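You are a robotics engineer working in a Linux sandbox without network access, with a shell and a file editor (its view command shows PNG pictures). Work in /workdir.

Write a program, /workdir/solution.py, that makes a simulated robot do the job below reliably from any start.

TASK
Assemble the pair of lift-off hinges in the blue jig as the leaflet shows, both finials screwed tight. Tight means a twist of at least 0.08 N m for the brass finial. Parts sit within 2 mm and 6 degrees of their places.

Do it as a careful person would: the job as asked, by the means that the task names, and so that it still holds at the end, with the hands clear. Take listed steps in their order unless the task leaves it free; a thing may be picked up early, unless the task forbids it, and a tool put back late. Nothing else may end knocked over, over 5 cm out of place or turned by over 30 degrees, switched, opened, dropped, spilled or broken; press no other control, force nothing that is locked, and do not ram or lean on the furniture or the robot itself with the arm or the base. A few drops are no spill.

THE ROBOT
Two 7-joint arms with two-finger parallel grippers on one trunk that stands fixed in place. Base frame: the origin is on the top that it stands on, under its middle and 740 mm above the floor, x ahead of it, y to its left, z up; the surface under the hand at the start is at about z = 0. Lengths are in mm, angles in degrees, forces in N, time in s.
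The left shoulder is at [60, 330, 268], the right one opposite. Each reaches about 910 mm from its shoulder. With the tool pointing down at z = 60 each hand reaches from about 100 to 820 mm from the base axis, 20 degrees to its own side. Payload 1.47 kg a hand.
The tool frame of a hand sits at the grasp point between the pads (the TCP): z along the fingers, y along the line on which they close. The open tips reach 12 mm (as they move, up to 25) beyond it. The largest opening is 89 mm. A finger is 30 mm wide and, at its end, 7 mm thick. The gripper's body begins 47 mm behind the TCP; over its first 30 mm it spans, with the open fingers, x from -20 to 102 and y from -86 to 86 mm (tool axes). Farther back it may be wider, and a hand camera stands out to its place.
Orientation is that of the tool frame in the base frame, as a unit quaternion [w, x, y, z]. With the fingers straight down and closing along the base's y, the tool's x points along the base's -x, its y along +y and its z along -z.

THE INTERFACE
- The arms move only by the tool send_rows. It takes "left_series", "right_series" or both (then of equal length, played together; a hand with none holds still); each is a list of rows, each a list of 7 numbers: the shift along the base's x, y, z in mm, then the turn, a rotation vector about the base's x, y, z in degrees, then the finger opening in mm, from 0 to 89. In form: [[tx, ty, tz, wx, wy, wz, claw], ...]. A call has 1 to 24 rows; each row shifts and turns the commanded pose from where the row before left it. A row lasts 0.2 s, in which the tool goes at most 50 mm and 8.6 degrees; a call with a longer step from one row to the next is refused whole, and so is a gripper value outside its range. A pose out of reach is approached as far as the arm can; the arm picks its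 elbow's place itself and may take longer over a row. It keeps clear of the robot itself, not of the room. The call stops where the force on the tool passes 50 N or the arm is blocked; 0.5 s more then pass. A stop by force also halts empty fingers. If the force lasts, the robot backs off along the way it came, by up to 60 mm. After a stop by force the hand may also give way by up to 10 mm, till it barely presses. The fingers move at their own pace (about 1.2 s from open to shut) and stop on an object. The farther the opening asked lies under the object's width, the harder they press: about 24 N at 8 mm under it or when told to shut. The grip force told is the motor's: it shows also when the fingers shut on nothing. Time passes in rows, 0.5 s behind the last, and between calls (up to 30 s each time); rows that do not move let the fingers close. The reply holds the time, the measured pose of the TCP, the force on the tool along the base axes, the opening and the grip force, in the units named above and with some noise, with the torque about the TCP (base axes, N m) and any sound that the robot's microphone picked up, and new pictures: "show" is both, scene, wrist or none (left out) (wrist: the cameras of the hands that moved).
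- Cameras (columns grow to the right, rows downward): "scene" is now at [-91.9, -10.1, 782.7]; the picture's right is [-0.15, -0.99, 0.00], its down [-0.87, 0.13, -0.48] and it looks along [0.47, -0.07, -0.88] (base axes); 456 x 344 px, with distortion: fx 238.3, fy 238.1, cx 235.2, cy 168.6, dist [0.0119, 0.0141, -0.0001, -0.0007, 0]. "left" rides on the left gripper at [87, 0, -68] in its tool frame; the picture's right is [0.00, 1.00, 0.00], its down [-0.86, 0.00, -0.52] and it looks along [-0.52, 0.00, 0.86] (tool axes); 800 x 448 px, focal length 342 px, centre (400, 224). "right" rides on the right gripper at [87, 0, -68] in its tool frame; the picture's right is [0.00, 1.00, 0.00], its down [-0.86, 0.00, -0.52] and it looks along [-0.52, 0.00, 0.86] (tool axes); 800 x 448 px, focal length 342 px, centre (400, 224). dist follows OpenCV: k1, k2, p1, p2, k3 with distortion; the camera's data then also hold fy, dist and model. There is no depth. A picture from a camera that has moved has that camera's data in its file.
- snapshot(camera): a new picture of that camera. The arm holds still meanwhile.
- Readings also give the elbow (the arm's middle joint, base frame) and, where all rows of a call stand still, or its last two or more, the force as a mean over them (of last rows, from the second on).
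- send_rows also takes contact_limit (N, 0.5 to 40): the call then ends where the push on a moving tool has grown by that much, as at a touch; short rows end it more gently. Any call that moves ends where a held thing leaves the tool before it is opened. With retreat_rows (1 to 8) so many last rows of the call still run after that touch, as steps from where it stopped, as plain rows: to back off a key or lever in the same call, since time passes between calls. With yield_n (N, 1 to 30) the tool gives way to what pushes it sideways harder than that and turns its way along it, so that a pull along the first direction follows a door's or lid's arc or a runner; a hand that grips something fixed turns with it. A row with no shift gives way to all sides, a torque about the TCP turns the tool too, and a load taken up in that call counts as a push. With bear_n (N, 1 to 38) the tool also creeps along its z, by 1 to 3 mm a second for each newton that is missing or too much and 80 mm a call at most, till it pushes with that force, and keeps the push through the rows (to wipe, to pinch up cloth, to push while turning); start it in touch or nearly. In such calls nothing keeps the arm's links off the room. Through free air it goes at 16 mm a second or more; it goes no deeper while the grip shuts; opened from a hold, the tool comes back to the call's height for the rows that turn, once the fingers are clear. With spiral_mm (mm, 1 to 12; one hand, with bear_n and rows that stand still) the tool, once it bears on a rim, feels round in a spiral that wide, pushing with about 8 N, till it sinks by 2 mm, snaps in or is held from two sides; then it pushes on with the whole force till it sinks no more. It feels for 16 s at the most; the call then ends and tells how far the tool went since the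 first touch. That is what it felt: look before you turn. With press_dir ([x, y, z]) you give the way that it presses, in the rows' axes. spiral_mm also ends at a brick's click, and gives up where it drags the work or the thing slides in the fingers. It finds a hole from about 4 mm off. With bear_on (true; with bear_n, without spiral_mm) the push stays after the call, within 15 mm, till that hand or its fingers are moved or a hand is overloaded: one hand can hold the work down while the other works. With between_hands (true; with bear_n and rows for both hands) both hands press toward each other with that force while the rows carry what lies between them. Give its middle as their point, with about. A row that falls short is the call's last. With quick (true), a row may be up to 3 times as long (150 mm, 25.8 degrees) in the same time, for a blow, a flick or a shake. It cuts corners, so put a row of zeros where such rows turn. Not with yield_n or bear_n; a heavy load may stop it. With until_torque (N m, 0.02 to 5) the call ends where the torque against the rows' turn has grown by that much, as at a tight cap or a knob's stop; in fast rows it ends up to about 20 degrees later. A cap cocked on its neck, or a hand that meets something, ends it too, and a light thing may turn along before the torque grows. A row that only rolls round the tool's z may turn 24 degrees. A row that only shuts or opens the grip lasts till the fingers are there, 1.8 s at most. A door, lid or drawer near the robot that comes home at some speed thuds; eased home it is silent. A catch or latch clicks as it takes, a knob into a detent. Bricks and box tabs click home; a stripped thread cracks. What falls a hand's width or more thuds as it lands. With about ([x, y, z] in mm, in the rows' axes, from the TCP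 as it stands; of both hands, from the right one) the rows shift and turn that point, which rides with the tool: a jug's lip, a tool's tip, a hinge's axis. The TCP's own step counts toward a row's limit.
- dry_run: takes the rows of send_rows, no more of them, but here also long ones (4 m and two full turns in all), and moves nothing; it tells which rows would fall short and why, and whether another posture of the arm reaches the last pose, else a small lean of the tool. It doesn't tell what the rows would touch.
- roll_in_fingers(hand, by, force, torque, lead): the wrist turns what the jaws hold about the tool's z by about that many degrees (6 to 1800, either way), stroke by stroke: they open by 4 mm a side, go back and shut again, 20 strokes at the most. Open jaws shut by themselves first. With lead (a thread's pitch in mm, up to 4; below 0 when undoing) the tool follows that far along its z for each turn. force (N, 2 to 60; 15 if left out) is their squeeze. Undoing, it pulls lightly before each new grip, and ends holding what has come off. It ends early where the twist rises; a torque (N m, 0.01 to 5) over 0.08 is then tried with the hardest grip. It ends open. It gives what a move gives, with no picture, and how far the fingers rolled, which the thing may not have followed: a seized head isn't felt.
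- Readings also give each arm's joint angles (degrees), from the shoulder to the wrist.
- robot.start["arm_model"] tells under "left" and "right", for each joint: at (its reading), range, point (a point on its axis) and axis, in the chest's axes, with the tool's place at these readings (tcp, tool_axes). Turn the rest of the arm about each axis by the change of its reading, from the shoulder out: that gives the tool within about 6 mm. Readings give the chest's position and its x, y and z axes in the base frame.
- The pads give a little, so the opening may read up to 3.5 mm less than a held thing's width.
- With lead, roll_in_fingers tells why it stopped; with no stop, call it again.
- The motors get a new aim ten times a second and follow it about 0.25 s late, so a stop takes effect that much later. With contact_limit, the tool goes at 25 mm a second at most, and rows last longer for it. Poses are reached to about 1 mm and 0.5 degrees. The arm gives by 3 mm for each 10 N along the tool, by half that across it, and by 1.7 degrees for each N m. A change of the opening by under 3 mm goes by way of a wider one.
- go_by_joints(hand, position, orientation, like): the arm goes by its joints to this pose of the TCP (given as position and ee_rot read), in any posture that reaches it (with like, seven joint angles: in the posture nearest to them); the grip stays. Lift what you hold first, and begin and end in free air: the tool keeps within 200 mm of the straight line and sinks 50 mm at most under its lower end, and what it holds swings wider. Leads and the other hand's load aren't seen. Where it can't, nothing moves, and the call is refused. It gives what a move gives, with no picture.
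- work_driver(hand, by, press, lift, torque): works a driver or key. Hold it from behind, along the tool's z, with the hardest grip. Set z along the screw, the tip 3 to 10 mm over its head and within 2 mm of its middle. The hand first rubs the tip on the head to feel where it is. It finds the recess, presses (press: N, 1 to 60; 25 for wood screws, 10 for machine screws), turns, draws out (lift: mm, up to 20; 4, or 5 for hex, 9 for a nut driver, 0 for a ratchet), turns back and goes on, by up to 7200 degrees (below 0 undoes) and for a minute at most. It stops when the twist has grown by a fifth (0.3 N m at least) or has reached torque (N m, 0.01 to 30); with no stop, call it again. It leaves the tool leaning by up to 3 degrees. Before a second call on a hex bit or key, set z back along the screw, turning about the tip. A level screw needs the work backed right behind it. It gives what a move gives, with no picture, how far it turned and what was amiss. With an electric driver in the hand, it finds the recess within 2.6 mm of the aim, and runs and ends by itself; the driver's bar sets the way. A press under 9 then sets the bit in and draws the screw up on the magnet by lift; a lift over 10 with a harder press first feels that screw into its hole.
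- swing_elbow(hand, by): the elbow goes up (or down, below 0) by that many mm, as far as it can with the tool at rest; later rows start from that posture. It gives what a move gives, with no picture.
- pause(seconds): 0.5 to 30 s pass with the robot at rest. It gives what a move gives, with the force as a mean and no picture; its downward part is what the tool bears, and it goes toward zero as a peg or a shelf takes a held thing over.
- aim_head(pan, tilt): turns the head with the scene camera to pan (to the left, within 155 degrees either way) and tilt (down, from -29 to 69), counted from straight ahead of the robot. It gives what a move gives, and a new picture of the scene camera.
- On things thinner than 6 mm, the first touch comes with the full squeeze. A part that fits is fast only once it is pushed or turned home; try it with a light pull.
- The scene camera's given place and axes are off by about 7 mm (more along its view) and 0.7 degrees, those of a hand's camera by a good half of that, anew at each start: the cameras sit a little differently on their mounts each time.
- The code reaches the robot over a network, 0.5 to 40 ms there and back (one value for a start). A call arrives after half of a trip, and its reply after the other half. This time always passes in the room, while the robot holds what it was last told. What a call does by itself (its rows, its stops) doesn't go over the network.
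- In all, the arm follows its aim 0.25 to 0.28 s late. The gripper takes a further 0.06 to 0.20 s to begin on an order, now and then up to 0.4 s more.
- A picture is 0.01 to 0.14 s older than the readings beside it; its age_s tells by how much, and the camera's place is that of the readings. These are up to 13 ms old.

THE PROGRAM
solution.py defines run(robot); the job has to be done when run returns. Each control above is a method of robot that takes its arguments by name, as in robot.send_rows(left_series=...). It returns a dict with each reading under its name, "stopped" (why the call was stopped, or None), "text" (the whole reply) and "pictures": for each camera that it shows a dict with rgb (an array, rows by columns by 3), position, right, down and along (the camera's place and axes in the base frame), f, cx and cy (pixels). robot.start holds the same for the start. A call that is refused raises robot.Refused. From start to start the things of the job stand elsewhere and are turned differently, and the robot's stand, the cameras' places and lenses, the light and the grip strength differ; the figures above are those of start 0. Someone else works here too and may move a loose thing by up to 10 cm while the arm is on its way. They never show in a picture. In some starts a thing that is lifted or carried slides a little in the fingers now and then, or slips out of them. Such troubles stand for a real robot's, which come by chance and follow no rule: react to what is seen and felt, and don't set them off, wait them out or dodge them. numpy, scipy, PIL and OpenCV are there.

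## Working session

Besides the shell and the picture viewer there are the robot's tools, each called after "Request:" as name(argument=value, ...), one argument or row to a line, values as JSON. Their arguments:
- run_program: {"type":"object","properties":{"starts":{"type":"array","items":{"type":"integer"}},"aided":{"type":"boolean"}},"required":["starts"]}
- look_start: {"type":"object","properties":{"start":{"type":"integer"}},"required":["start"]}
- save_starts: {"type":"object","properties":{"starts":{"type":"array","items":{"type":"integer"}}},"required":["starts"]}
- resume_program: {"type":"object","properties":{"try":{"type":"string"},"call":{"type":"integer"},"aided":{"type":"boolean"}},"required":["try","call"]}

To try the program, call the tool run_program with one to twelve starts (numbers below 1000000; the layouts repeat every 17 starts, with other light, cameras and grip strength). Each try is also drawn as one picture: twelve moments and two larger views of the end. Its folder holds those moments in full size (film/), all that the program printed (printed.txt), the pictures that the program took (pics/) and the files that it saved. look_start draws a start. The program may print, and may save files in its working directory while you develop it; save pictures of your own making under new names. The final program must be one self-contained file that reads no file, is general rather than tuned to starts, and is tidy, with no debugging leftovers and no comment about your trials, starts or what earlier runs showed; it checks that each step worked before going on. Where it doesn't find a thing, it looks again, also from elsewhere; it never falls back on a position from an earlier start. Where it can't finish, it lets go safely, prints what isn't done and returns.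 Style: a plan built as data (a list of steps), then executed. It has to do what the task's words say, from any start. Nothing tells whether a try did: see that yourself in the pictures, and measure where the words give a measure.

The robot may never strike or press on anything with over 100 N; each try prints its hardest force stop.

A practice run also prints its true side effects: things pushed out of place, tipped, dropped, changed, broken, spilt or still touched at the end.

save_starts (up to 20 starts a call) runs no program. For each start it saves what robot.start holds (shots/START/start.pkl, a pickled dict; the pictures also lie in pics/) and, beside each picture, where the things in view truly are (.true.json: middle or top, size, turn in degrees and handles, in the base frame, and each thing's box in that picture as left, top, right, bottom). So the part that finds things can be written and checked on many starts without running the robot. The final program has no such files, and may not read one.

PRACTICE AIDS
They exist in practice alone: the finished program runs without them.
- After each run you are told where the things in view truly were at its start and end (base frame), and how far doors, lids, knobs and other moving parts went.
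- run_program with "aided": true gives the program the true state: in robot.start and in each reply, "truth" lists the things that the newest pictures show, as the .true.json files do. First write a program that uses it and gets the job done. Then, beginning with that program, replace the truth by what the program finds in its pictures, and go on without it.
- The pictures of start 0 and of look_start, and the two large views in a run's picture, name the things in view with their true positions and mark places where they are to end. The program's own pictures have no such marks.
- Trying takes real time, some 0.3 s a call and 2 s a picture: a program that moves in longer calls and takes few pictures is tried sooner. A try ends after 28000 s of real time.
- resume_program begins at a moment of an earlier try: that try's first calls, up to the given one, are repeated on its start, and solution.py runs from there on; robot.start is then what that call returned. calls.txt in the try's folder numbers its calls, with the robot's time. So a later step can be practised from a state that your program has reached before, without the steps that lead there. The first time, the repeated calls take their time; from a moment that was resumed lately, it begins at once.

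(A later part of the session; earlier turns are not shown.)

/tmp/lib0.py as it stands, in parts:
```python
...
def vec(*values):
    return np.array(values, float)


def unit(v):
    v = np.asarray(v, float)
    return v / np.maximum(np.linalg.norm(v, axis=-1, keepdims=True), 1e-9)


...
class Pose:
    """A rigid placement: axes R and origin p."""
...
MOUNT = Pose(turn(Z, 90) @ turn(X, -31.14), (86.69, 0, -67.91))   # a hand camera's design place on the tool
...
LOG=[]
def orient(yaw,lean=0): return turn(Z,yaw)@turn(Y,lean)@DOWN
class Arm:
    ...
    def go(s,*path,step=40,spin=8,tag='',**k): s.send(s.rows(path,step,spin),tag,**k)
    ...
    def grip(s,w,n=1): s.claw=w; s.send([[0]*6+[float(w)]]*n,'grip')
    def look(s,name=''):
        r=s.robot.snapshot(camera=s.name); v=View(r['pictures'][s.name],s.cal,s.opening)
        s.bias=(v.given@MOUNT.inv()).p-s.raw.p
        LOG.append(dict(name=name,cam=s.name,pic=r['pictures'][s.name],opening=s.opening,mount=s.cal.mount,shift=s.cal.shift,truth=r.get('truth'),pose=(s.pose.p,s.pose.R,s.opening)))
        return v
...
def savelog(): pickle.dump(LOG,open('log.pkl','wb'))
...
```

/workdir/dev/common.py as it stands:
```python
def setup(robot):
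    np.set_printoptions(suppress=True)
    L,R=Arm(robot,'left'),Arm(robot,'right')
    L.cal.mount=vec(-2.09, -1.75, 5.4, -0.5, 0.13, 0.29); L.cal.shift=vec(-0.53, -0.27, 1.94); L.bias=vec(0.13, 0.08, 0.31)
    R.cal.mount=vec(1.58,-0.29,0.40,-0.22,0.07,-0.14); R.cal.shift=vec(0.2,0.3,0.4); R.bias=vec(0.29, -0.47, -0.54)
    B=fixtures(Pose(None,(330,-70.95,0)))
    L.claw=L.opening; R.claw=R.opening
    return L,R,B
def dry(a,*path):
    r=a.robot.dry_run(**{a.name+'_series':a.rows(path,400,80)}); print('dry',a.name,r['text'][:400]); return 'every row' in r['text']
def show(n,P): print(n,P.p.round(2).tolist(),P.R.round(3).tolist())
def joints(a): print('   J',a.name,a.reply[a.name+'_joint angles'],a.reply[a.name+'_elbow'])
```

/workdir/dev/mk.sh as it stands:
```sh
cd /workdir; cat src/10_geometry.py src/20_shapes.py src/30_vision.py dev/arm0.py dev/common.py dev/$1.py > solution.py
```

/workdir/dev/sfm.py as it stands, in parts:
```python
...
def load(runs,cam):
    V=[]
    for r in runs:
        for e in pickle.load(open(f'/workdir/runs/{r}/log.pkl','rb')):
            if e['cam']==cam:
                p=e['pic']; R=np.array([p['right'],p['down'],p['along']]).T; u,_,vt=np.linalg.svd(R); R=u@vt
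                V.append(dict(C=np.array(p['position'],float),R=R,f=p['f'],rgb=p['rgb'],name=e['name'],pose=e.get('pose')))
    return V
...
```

View /tmp/a.png

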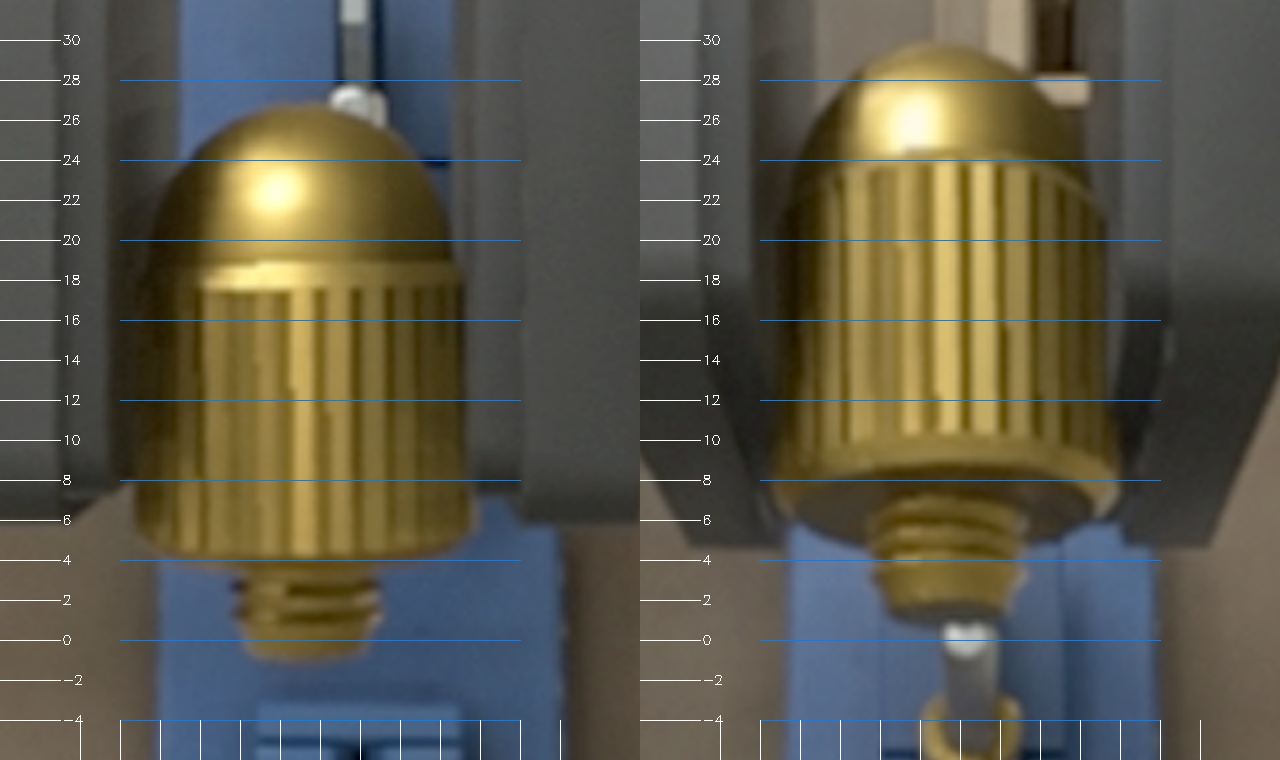

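```bash
cd /workdir && cat > dev/e10.py <<'EOF'
def run(robot):
    np.set_printoptions(suppress=True)
    L,R=Arm(robot,'left'),Arm(robot,'right')
    fr=[t['centre'] for t in robot.start['truth'] if t['name']=='frame leaf']
    lf=[t for t in robot.start['truth'] if t['name']=='leaflet'][0]
    print(fr,lf)
    J=np.mean(fr,axis=0)-vec(20,0,58)
    R.go(Pose(orient(-90),(300,-380,300)))
    for a in (L,R):
        a.go(Pose(orient(90*a.side),(300,380*a.side,300)))
        s=a.side
        for (yaw,lean,dist,dx,dy,w) in ((90,0,260,0,60,89),(90,45,230,0,100,60),(90,-20,280,-20,100,40),(45,30,230,0,100,24),(10,10,260,-20,120,10),(10,40,230,10,120,0),(90,20,210,0,-60,30),
             (135,0,260,-10,100,89),(180,-10,280,-30,120,70),(180,15,220,-30,120,50),(225,0,260,-20,150,34),(270,0,250,-20,200,20),(270,-25,290,-20,160,16),(270,35,230,-20,150,5),(180,10,260,-30,240,44),(90,20,220,-30,240,80)):
            a.claw=w
            O=orient(yaw*s,lean); d=unit(O@MOUNT.R@vec(0,-.2,1)); P=Pose(O,J+vec(dx,s*dy,15)-d*dist-O@MOUNT.p)
            P.p[2]=max(P.p[2],155)
            a.go(P); a.grip(w); a.look('cal'); LOG[-1].update(J=J,joints=a.reply[a.name+'_joint angles'],raw=(a.raw.p,a.raw.R))
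        a.go(Pose(orient(90*a.side),(300,380*a.side,300)))
    savelog()
EOF
sh dev/mk.sh e10; python3 - <<'EOF'
import json
for s in range(17):
    t=json.load(open(f'/workdir/shots/{s}/pics/000_scene.true.json'))['things']
    print(s,[ (x['centre'],x['yaw']) for x in t if x['name'] in('leaflet',)],[x['centre'] for x in t if x['name']=='frame leaf'])
EOF
```

```text
0 [([590.0, -154.0, 133.0], -95.0)] [[350.0, 169.0, 58.0], [350.0, -309.0, 58.0]]
1 [([545.0, -12.0, 133.0], -85.0)] [[300.0, 219.0, 58.0], [300.0, -259.0, 58.0]]
2 [([580.0, -103.0, 133.0], -97.0)] [[350.0, 169.0, 58.0], [350.0, -309.0, 58.0]]
3 [([536.0, -124.0, 133.0], -86.0)] [[300.0, 169.0, 58.0], [300.0, -309.0, 58.0]]
4 [([579.0, 33.0, 133.0], -91.0)] [[350.0, 319.0, 58.0], [350.0, -159.0, 58.0]]
5 [([527.0, -65.0, 133.0], -99.0)] [[350.0, 169.0, 58.0], [350.0, -309.0, 58.0]]
6 [([571.0, -81.0, 133.0], -96.0)] [[350.0, 119.0, 58.0], [350.0, -359.0, 58.0]]
7 [([531.0, 178.0, 133.0], -81.0)] [[350.0, 319.0, 58.0], [350.0, -159.0, 58.0]]
8 [([535.0, -105.0, 133.0], -95.0)] [[350.0, 169.0, 58.0], [350.0, -309.0, 58.0]]
9 [([595.0, -96.0, 133.0], -91.0)] [[350.0, 219.0, 58.0], [350.0, -259.0, 58.0]]
10 [([536.0, 94.0, 133.0], -90.0)] [[300.0, 269.0, 58.0], [300.0, -209.0, 58.0]]
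11 [([573.0, -288.0, 133.0], -93.0)] [[350.0, 69.0, 58.0], [350.0, -409.0, 58.0]]
12 [([524.0, 87.0, 133.0], -83.0)] [[300.0, 269.0, 58.0], [300.0, -209.0, 58.0]]
13 [([577.0, 55.0, 133.0], -96.0)] [[350.0, 219.0, 58.0], [350.0, -259.0, 58.0]]
14 [([481.0, -165.0, 133.0], -94.0)] [[300.0, 169.0, 58.0], [300.0, -309.0, 58.0]]
15 [([595.0, 1.0, 133.0], -92.0)] [[350.0, 269.0, 58.0], [350.0, -209.0, 58.0]]
16 [([568.0, -121.0, 133.0], -91.0)] [[350.0, 219.0, 58.0], [350.0, -259.0, 58.0]]
```

Request:
run_program(
  starts=[0,9,15],
  aided=true,
)

```text
start 0: the program ran to its end; ended at 102 s after 101 calls; force stops 0; side effects: none; picture: runs/013_start0/film.png
truly, at the start (base frame, mm): frame leaf middle [350.0, 169.0, 58.0], turned 90.0 degrees; steel pivot pin middle [245.0, 125.0, 46.0], turned -90.0 degrees; door leaf middle [271.0, 269.0, 7.0], turned 69.0 degrees; frame leaf middle [350.0, -309.0, 58.0], turned -90.0 degrees; steel pivot pin middle [245.0, -265.0, 46.0], turned -90.0 degrees; door leaf middle [373.0, -471.0, 5.0], turned -67.0 degrees; brass finial middle [408.0, 295.0, 13.0], turned -129.0 degrees; brass finial middle [446.0, -269.0, 13.0], turned 63.0 degrees; leaflet middle [590.0, -154.0, 133.0], turned -95.0 degrees
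truly, at the end (base frame, mm): frame leaf middle [350.0, 169.0, 58.0], turned 90.0 degrees; steel pivot pin middle [245.0, 125.0, 46.0], turned -90.0 degrees; brass bearing ring middle [237.0, 155.0, 27.0], turned -97.0 degrees; door leaf middle [271.0, 269.0, 7.0], turned 69.0 degrees; frame leaf middle [350.0, -309.0, 58.0], turned -90.0 degrees; steel pivot pin middle [245.0, -265.0, 46.0], turned -90.0 degrees; brass bearing ring middle [247.0, -303.0, 27.0], turned -104.0 degrees; door leaf middle [373.0, -471.0, 5.0], turned -67.0 degrees; brass finial middle [408.0, 295.0, 13.0], turned -129.0 degrees; brass finial middle [446.0, -269.0, 13.0], turned 63.0 degrees; grooved roller middle [310.0, 460.0, 9.0], turned -90.0 degrees; black bridge plate middle [400.0, 520.0, 21.0], turned -90.0 degrees; leaflet middle [590.0, -154.0, 133.0], turned -95.0 degrees
.1 -0.1] F[0.2 0.2 0.2] T[-0.01  0.   -0.01] w30.0 g0.0  
r grip t74.8 p[330.1 -69.3 153.7] e[ 0.1 -0.5 -1.3] er[ 0.  -0.2  0.1] F[0.2 0.8 0. ] T[-0.02 -0.01  0.01] w30.0 g0.1  
r  t76.8 p[ 321.4 -168.2  191. ] e[ 0.3  0.7 -0.7] er[ 0.2  0.1 -0.1] F[ 0.1  0.1 -0.8] T[0.01 0.01 0.01] w88.3 g0.1  
r grip t77.5 p[ 321.3 -168.7  190.2] e[ 0.2  0.2 -1.5] er[0.2 0.2 0. ] F[ 0.6  0.4 -0.3] T[-0.03  0.    0.02] w88.3 g0.1  
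r  t79.2 p[ 341.8 -189.1  204.5] e[-0.3  0.9 -1.6] er[0.1 0.1 0.1] F[ 0.5 -0.1  0.5] T[ 0.02 -0.04  0.01] w69.9 g0.0  
r grip t80.0 p[ 341.8 -189.1  204.5] e[-0.3  0.9 -1.6] er[0.  0.1 0.1] F[ 1.  -0.1  0.5] T[ 0.01 -0.05  0.02] w69.9 g0.0  
r  t81.3 p[ 252.  -190.4  154.6] e[-0.3 -0.4 -0.4] er[ 0.  -0.5 -0. ] F[ 0.2 -0.1  0.3] T[ 0.01  0.02 -0.04] w49.6 g0.1  
r grip t82.0 p[ 252.1 -190.4  154.6] e[-0.2 -0.4 -0.4] er[ 0.1 -0.2  0. ] F[-0.3  0.   0.3] T[-0.02 -0.01  0.  ] w49.6 g0.0  
r  t83.8 p[ 311.  -221.6  190.6] e[-0.1 -0.5 -1.1] er[ 0.2 -0.2 -0. ] F[ 0.2 -0.1  0. ] T[ 0.02 -0.03 -0.01] w33.6 g0.0  
r grip t84.5 p[ 311.  -221.6  190.6] e[-0.1 -0.5 -1.1] er[ 0.2 -0.2 -0. ] F[ 0.2  0.1 -0.2] T[ 0.02 -0.01  0.01] w33.6 g0.1  
r  t86.3 p[ 310.4 -268.1  181.6] e[ 0.4  0.  -0.7] er[-0.  -0.2 -0.2] F[-0.7  0.1  0.4] T[0.01 0.02 0.04] w19.8 g0.0  
r grip t87.0 p[ 310.4 -267.9  181.7] e[ 0.4  0.2 -0.6] er[-0.1 -0.1 -0.2] F[-0.2  0.1 -0.9] T[0.   0.05 0.02] w19.8 g0.0  
r  t88.5 p[ 309.6 -327.9  194.4] e[-0.4 -0.7 -1.4] er[-0.  -0.2  0. ] F[-1.4  0.4  0.9] T[-0.05 -0.04 -0.01] w15.7 g0.1  
r grip t89.2 p[ 309.8 -327.8  194.5] e[-0.2 -0.6 -1.3] er[-0.2 -0.2  0. ] F[0.  0.2 0.3] T[-0.01 -0.01 -0.01] w15.7 g0.1  
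r  t92.1 p[ 309.7 -129.3  153.7] e[-0.3 -1.6 -1.3] er[ 0.4  0.1 -0. ] F[-0.1 -0.7  0.2] T[-0.04  0.05 -0.01] w4.7 g0.0  
r grip t93.6 p[ 310.  -128.7  153.9] e[ 0.  -1.  -1.1] er[ 0.3 -0.  -0. ] F[ 0.3 -1.   0.4] T[-0.03 -0.01  0.  ] w4.7 g0.0  
r  t96.5 p[ 270.3 -309.9  189.6] e[-0.5  0.1  0.3] er[ 0.4 -0.1  0.2] F[0.1 0.  0. ] T[-0.03 -0.02 -0.01] w44.1 g0.0  
r grip t97.2 p[ 270.4 -309.7  189.7] e[-0.4  0.3  0.4] er[ 0.1 -0.1  0. ] F[ 0.4 -0.3  0.4] T[0.03 0.   0.02] w44.1 g0.0  
r  t100.2 p[ 299.2 -368.5  153.4] e[-0.8  0.4 -1.6] er[0.1 0.1 0. ] F[-0.1  0.4  0.3] T[-0.02  0.01  0.  ] w80.1 g0.0  
r grip t100.9 p[ 299.1 -368.4  153.5] e[-0.9  0.5 -1.5] er[-0.   0.1 -0.1] F[-0.7 -0.2  0.2] T[ 0.   -0.02 -0.01] w80.1 g0.1  
r  t102.3 p[ 296.6 -380.   298.6] e[-3.4  0.  -1.4] er[-0.  -0.2 -0.2] F[-1.  -0.4 -0.3] T[0.02 0.01 0.02] w80.1 g0.0

start 9: the program ran to its end; ended at 105 s after 101 calls; force stops 0; side effects: none; picture: runs/013_start9/film.png
truly, at the start (base frame, mm): frame leaf middle [350.0, 219.0, 58.0], turned 90.0 degrees; door leaf middle [269.0, 81.0, 9.0], turned 24.0 degrees; frame leaf middle [350.0, -259.0, 58.0], turned -90.0 degrees; door leaf middle [393.0, -59.0, 9.0], turned 45.0 degrees; brass finial middle [339.0, -417.0, 13.0], turned 50.0 degrees; leaflet middle [595.0, -96.0, 133.0], turned -91.0 degrees; grooved roller middle [310.0, 510.0, 9.0], turned -90.0 degrees
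truly, at the end (base frame, mm): frame leaf middle [350.0, 219.0, 58.0], turned 90.0 degrees; steel pivot pin middle [245.0, 175.0, 46.0], turned -90.0 degrees; brass bearing ring middle [240.0, 223.0, 27.0], turned -90.0 degrees; door leaf middle [269.0, 81.0, 9.0], turned 24.0 degrees; frame leaf middle [350.0, -259.0, 58.0], turned -90.0 degrees; door leaf middle [393.0, -59.0, 9.0], turned 45.0 degrees; brass finial middle [339.0, -417.0, 13.0], turned 50.0 degrees; grooved roller middle [310.0, 510.0, 9.0], turned -90.0 degrees; grooved roller middle [242.0, 545.0, 9.0], turned -90.0 degrees; black bridge plate middle [400.0, 570.0, 21.0], turned -90.0 degrees; grooved roller middle [310.0, 580.0, 9.0], turned -90.0 degrees; grooved roller middle [242.0, 615.0, 9.0], turned -90.0 degrees; grooved roller middle [310.0, 650.0, 9.0], turned -90.0 degrees; guide pillar middle [185.0, -720.0, 54.0], turned -90.0 degrees
7 2.  0.4] er[ 0.2 -0.   0.1] F[ 0.4  0.1 -0.2] T[ 0.   -0.02 -0.04] w30.0 g0.0  
r grip t77.7 p[330.8 -16.9 155.4] e[0.8 2.  0.4] er[ 0.2 -0.   0.1] F[0.7 0.  0.4] T[ 0.01  0.   -0.01] w30.0 g0.0  
r  t79.7 p[ 321.2 -118.4  192.5] e[0.1 0.6 0.8] er[-0.2 -0.2 -0.1] F[ 0.2 -0.6 -1. ] T[-0.01 -0.05 -0.01] w88.8 g0.1  
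r grip t80.4 p[ 321.3 -118.6  192.3] e[0.2 0.4 0.6] er[-0.3 -0.1  0. ] F[-0.7 -0.6  0.2] T[ 0.04 -0.02  0.03] w88.8 g0.1  
r  t82.2 p[ 344.5 -140.1  206.6] e[ 2.4 -0.1  0.6] er[ 0.1  0.1 -0. ] F[ 0.   0.1 -0.2] T[0.   0.01 0.01] w70.1 g0.0  
r grip t83.0 p[ 344.1 -140.   206.4] e[ 2.  -0.   0.4] er[0.1 0.1 0.1] F[ 0.1  0.2 -1. ] T[ 0.04 -0.01  0.04] w70.1 g0.0  
r  t84.6 p[ 253.4 -139.6  155.7] e[1.  0.4 0.7] er[ 0.  -0.2 -0.2] F[0.  0.2 0.1] T[-0.01 -0.02  0.03] w50.2 g0.0  
r grip t85.3 p[ 253.5 -140.   155.4] e[ 1.1 -0.   0.4] er[ 0.  -0.1 -0.2] F[ 0.3  0.  -0.6] T[0.01 0.   0.01] w50.2 g0.0  
r  t87.2 p[ 313.5 -170.7  192.3] e[2.4 0.4 0.7] er[-0.2  0.2 -0. ] F[ 0.2 -0.6 -0.7] T[-0.03  0.   -0.01] w33.8 g0.1  
r grip t87.9 p[ 313.3 -170.4  192.3] e[2.2 0.7 0.7] er[-0.1  0.   0.1] F[-0.7  0.3  0.2] T[0.01 0.   0.03] w33.8 g0.0  
r  t89.7 p[ 310.  -218.1  182.8] e[-0.  -0.   0.5] er[ 0.2  0.  -0.2] F[ 0.2 -0.7 -0.9] T[ 0.01 -0.02  0.01] w20.2 g0.0  
r grip t90.5 p[ 310.1 -218.   182.8] e[0.1 0.1 0.5] er[ 0.2  0.  -0. ] F[0.5 0.6 0.3] T[0.01 0.   0.  ] w20.2 g0.1  
r  t92.4 p[ 310.7 -277.3  196.7] e[ 0.7 -0.1  1. ] er[ 0.  -0.   0.2] F[0.2 0.2 0.7] T[ 0.01 -0.04  0.  ] w16.3 g0.1  
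r grip t93.2 p[ 310.7 -277.3  196.6] e[ 0.7 -0.1  0.9] er[ 0.  -0.   0.2] F[ 0.4 -0.6  0.3] T[0.   0.01 0.  ] w16.3 g0.0  
r  t95.4 p[311.5 -78.6 155.4] e[ 1.5 -0.8  0.4] er[-0.1 -0.  -0.1] F[ 0.2 -0.2 -0.1] T[-0.03 -0.02  0.04] w4.4 g0.1  
r grip t96.1 p[311.6 -78.6 155.5] e[ 1.6 -0.8  0.5] er[-0.1 -0.  -0. ] F[ 1.  -0.1  0. ] T[-0.02  0.    0.  ] w4.4 g0.1  
r  t99.1 p[ 272.  -260.8  187.4] e[ 1.2 -0.8 -1.8] er[0.2 0.1 0.4] F[-0.7  0.1 -0.3] T[-0.01 -0.02 -0.02] w43.6 g0.0  
r grip t99.9 p[ 272.5 -260.6  187.9] e[ 1.7 -0.6 -1.3] er[-0.1  0.   0.2] F[-0.1  0.5  0. ] T[ 0.01  0.03 -0.03] w43.6 g0.1  
r  t102.9 p[ 299.7 -319.8  154.7] e[-0.3 -0.9 -0.3] er[ 0.1  0.3 -0.1] F[-0.3 -0.1  0. ] T[-0.02 -0.03 -0.02] w79.5 g0.0  
r grip t103.6 p[ 299.9 -319.8  155. ] e[-0.1 -0.9 -0. ] er[ 0.   0.2 -0.2] F[ 1.  -0.6 -0.2] T[-0.02  0.    0.03] w79.5 g0.2  
r  t105.0 p[ 301.8 -380.3  299.6] e[ 1.8 -0.3 -0.4] er[ 0.2 -0.1  0.2] F[ 0.7  0.4 -1.2] T[-0.02  0.02  0.02] w79.5 g0.0

start 15: the program ran to its end; ended at 104 s after 101 calls; force stops 0; side effects: none; picture: runs/013_start15/film.png
truly, at the start (base frame, mm): frame leaf middle [350.0, 269.0, 58.0], turned 90.0 degrees; steel pivot pin middle [245.0, 225.0, 46.0], turned -90.0 degrees; door leaf middle [453.0, 381.0, 5.0], turned -110.0 degrees; frame leaf middle [350.0, -209.0, 58.0], turned -90.0 degrees; steel pivot pin middle [245.0, -165.0, 46.0], turned -90.0 degrees; door leaf middle [215.0, -323.0, 5.0], turned -52.0 degrees; brass finial middle [440.0, 131.0, 13.0], turned -67.0 degrees; brass finial middle [254.0, -49.0, 13.0], turned 53.0 degrees; leaflet middle [595.0, 1.0, 133.0], turned -92.0 degrees; grooved roller middle [310.0, 560.0, 9.0], turned -90.0 degrees; black bridge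 plate middle [400.0, 620.0, 21.0], turned -90.0 degrees; grooved roller middle [310.0, 630.0, 9.0], turned -90.0 degrees; grooved roller middle [242.0, 595.0, 9.0], turned -90.0 degrees
truly, at the end (base frame, mm): frame leaf middle [350.0, 269.0, 58.0], turned 90.0 degrees; steel pivot pin middle [245.0, 225.0, 46.0], turned -90.0 degrees; brass bearing ring middle [241.0, 292.0, 27.0], turned -42.0 degrees; door leaf middle [453.0, 381.0, 5.0], turned -110.0 degrees; frame leaf middle [350.0, -209.0, 58.0], turned -90.0 degrees; steel pivot pin middle [245.0, -165.0, 46.0], turned -90.0 degrees; door leaf middle [215.0, -323.0, 5.0], turned -52.0 degrees; brass finial middle [440.0, 131.0, 13.0], turned -67.0 degrees; brass finial middle [254.0, -49.0, 13.0], turned 53.0 degrees; grooved roller middle [310.0, 560.0, 9.0], turned -90.0 degrees; grooved roller middle [242.0, 595.0, 9.0], turned -90.0 degrees; black bridge plate middle [400.0, 620.0, 21.0], turned -90.0 degrees; grooved roller middle [310.0, 630.0, 9.0], turned -90.0 degrees; guide pillar middle [185.0, -670.0, 54.0], turned -90.0 degrees; grooved roller middle [242.0, 665.0, 9.0], turned -90.0 degrees; hole punch middle [135.0, -670.0, 29.0], turned -90.0 degrees
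 0.02 -0.01] w0.1 g17.2  
r  t75.8 p[331.4  31.9 155.4] e[1.4 0.8 0.4] er[-0.  -0.2 -0.1] F[0.  0.3 0.3] T[ 0.   -0.04 -0.01] w29.7 g0.1  
r grip t76.5 p[331.4  31.9 155.3] e[1.4 0.8 0.3] er[-0.1 -0.2  0.1] F[-0.8 -0.1 -0.1] T[0.03 0.01 0.  ] w29.7 g0.1  
r  t78.5 p[321.9 -68.8 192.2] e[0.8 0.1 0.6] er[ 0.1 -0.3  0.2] F[ 0.2 -0.6 -0.3] T[-0.04  0.01 -0.01] w88.9 g0.0  
r grip t79.3 p[322.4 -68.5 192.3] e[1.3 0.4 0.7] er[ 0.1 -0.2  0.3] F[-0.1 -0.3 -0.5] T[-0.03  0.02 -0.02] w88.9 g0.1  
r  t81.0 p[343.1 -89.4 207.3] e[1.  0.6 1.2] er[0.1 0.1 0.1] F[ 0.2 -0.3 -0.6] T[-0.02  0.01 -0.02] w69.9 g0.0  
r grip t81.8 p[343.2 -89.3 207.3] e[1.1 0.7 1.2] er[ 0.1 -0.   0.3] F[-0.2 -0.1  0.3] T[ 0.   -0.01  0.01] w69.9 g0.2  
r  t83.2 p[253.6 -88.8 155.8] e[1.2 1.2 0.8] er[-0.1 -0.3  0.1] F[0.5 0.7 0.1] T[-0.01 -0.04  0.01] w50.0 g0.1  
r grip t83.9 p[253.6 -88.7 155.8] e[1.2 1.3 0.8] er[-0.1 -0.1  0.1] F[ 0.2  0.3 -0.1] T[0.02 0.   0.02] w50.0 g0.0  
r  t85.8 p[ 312.  -120.   192.3] e[1.  1.1 0.6] er[-0.1  0.  -0.2] F[-1.2  0.7 -0.3] T[ 0.02 -0.02  0.  ] w33.9 g0.1  
r grip t86.5 p[ 312.  -120.5  192. ] e[1.  0.6 0.3] er[-0.1  0.  -0. ] F[-0.6 -0.3 -0.8] T[0.04 0.   0.  ] w33.9 g0.0  
r  t88.3 p[ 311.2 -167.7  183. ] e[1.2 0.4 0.7] er[ 0.2  0.  -0.1] F[1.  0.3 0.1] T[-0.06 -0.02  0.02] w19.9 g0.0  
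r grip t89.1 p[ 311.1 -167.8  183. ] e[1.1 0.3 0.7] er[0.2 0.  0.2] F[ 0.9 -1.5  0.8] T[0.02 0.   0.01] w19.9 g0.0  
r  t90.7 p[ 310.9 -226.9  196.7] e[0.9 0.3 0.9] er[-0.  -0.3 -0.1] F[-0.2 -0.1  0.3] T[0.   0.01 0.01] w16.1 g0.0  
r grip t91.4 p[ 311.7 -226.1  196.4] e[1.7 1.1 0.6] er[-0.3 -0.3  0. ] F[ 0.3 -0.7 -0.2] T[-0.03  0.01 -0.03] w16.1 g0.0  
r  t93.7 p[310.8 -27.2 155.3] e[0.8 0.6 0.3] er[-0.1  0.   0.1] F[ 0.1 -0.1 -0.5] T[ 0.02 -0.02  0.03] w5.7 g0.0  
r grip t94.5 p[310.5 -27.6 155.4] e[0.5 0.2 0.4] er[-0.1  0.   0.1] F[-0.7  0.   0.1] T[ 0.   -0.02 -0.01] w5.7 g0.1  
r  t97.4 p[ 271.3 -209.5  189.1] e[ 0.5  0.5 -0.1] er[ 0.2  0.  -0.1] F[0.4 0.  0. ] T[-0.01 -0.03 -0.01] w43.2 g0.0  
r grip t98.2 p[ 271.7 -209.2  189.6] e[0.9 0.8 0.4] er[-0.2 -0.2 -0. ] F[-0.1  0.2  0.4] T[-0.01 -0.02  0.01] w43.2 g0.1  
r  t101.2 p[ 301.1 -269.2  154.6] e[ 1.1 -0.3 -0.4] er[ 0.  -0.   0.2] F[0.6 0.  0.1] T[0.01 0.02 0.  ] w79.7 g0.0  
r grip t102.0 p[ 300.9 -269.1  154.5] e[ 0.9 -0.2 -0.5] er[ 0.1 -0.1  0.1] F[-0.4 -1.1 -0.5] T[0.03 0.03 0.04] w79.7 g0.2  
r  t103.5 p[ 300.3 -380.3  298.7] e[ 0.3 -0.3 -1.3] er[ 0.3 -0.2 -0.1] F[0.3 0.8 0.1] T[0.02 0.01 0.  ] w79.7 g0.0
```

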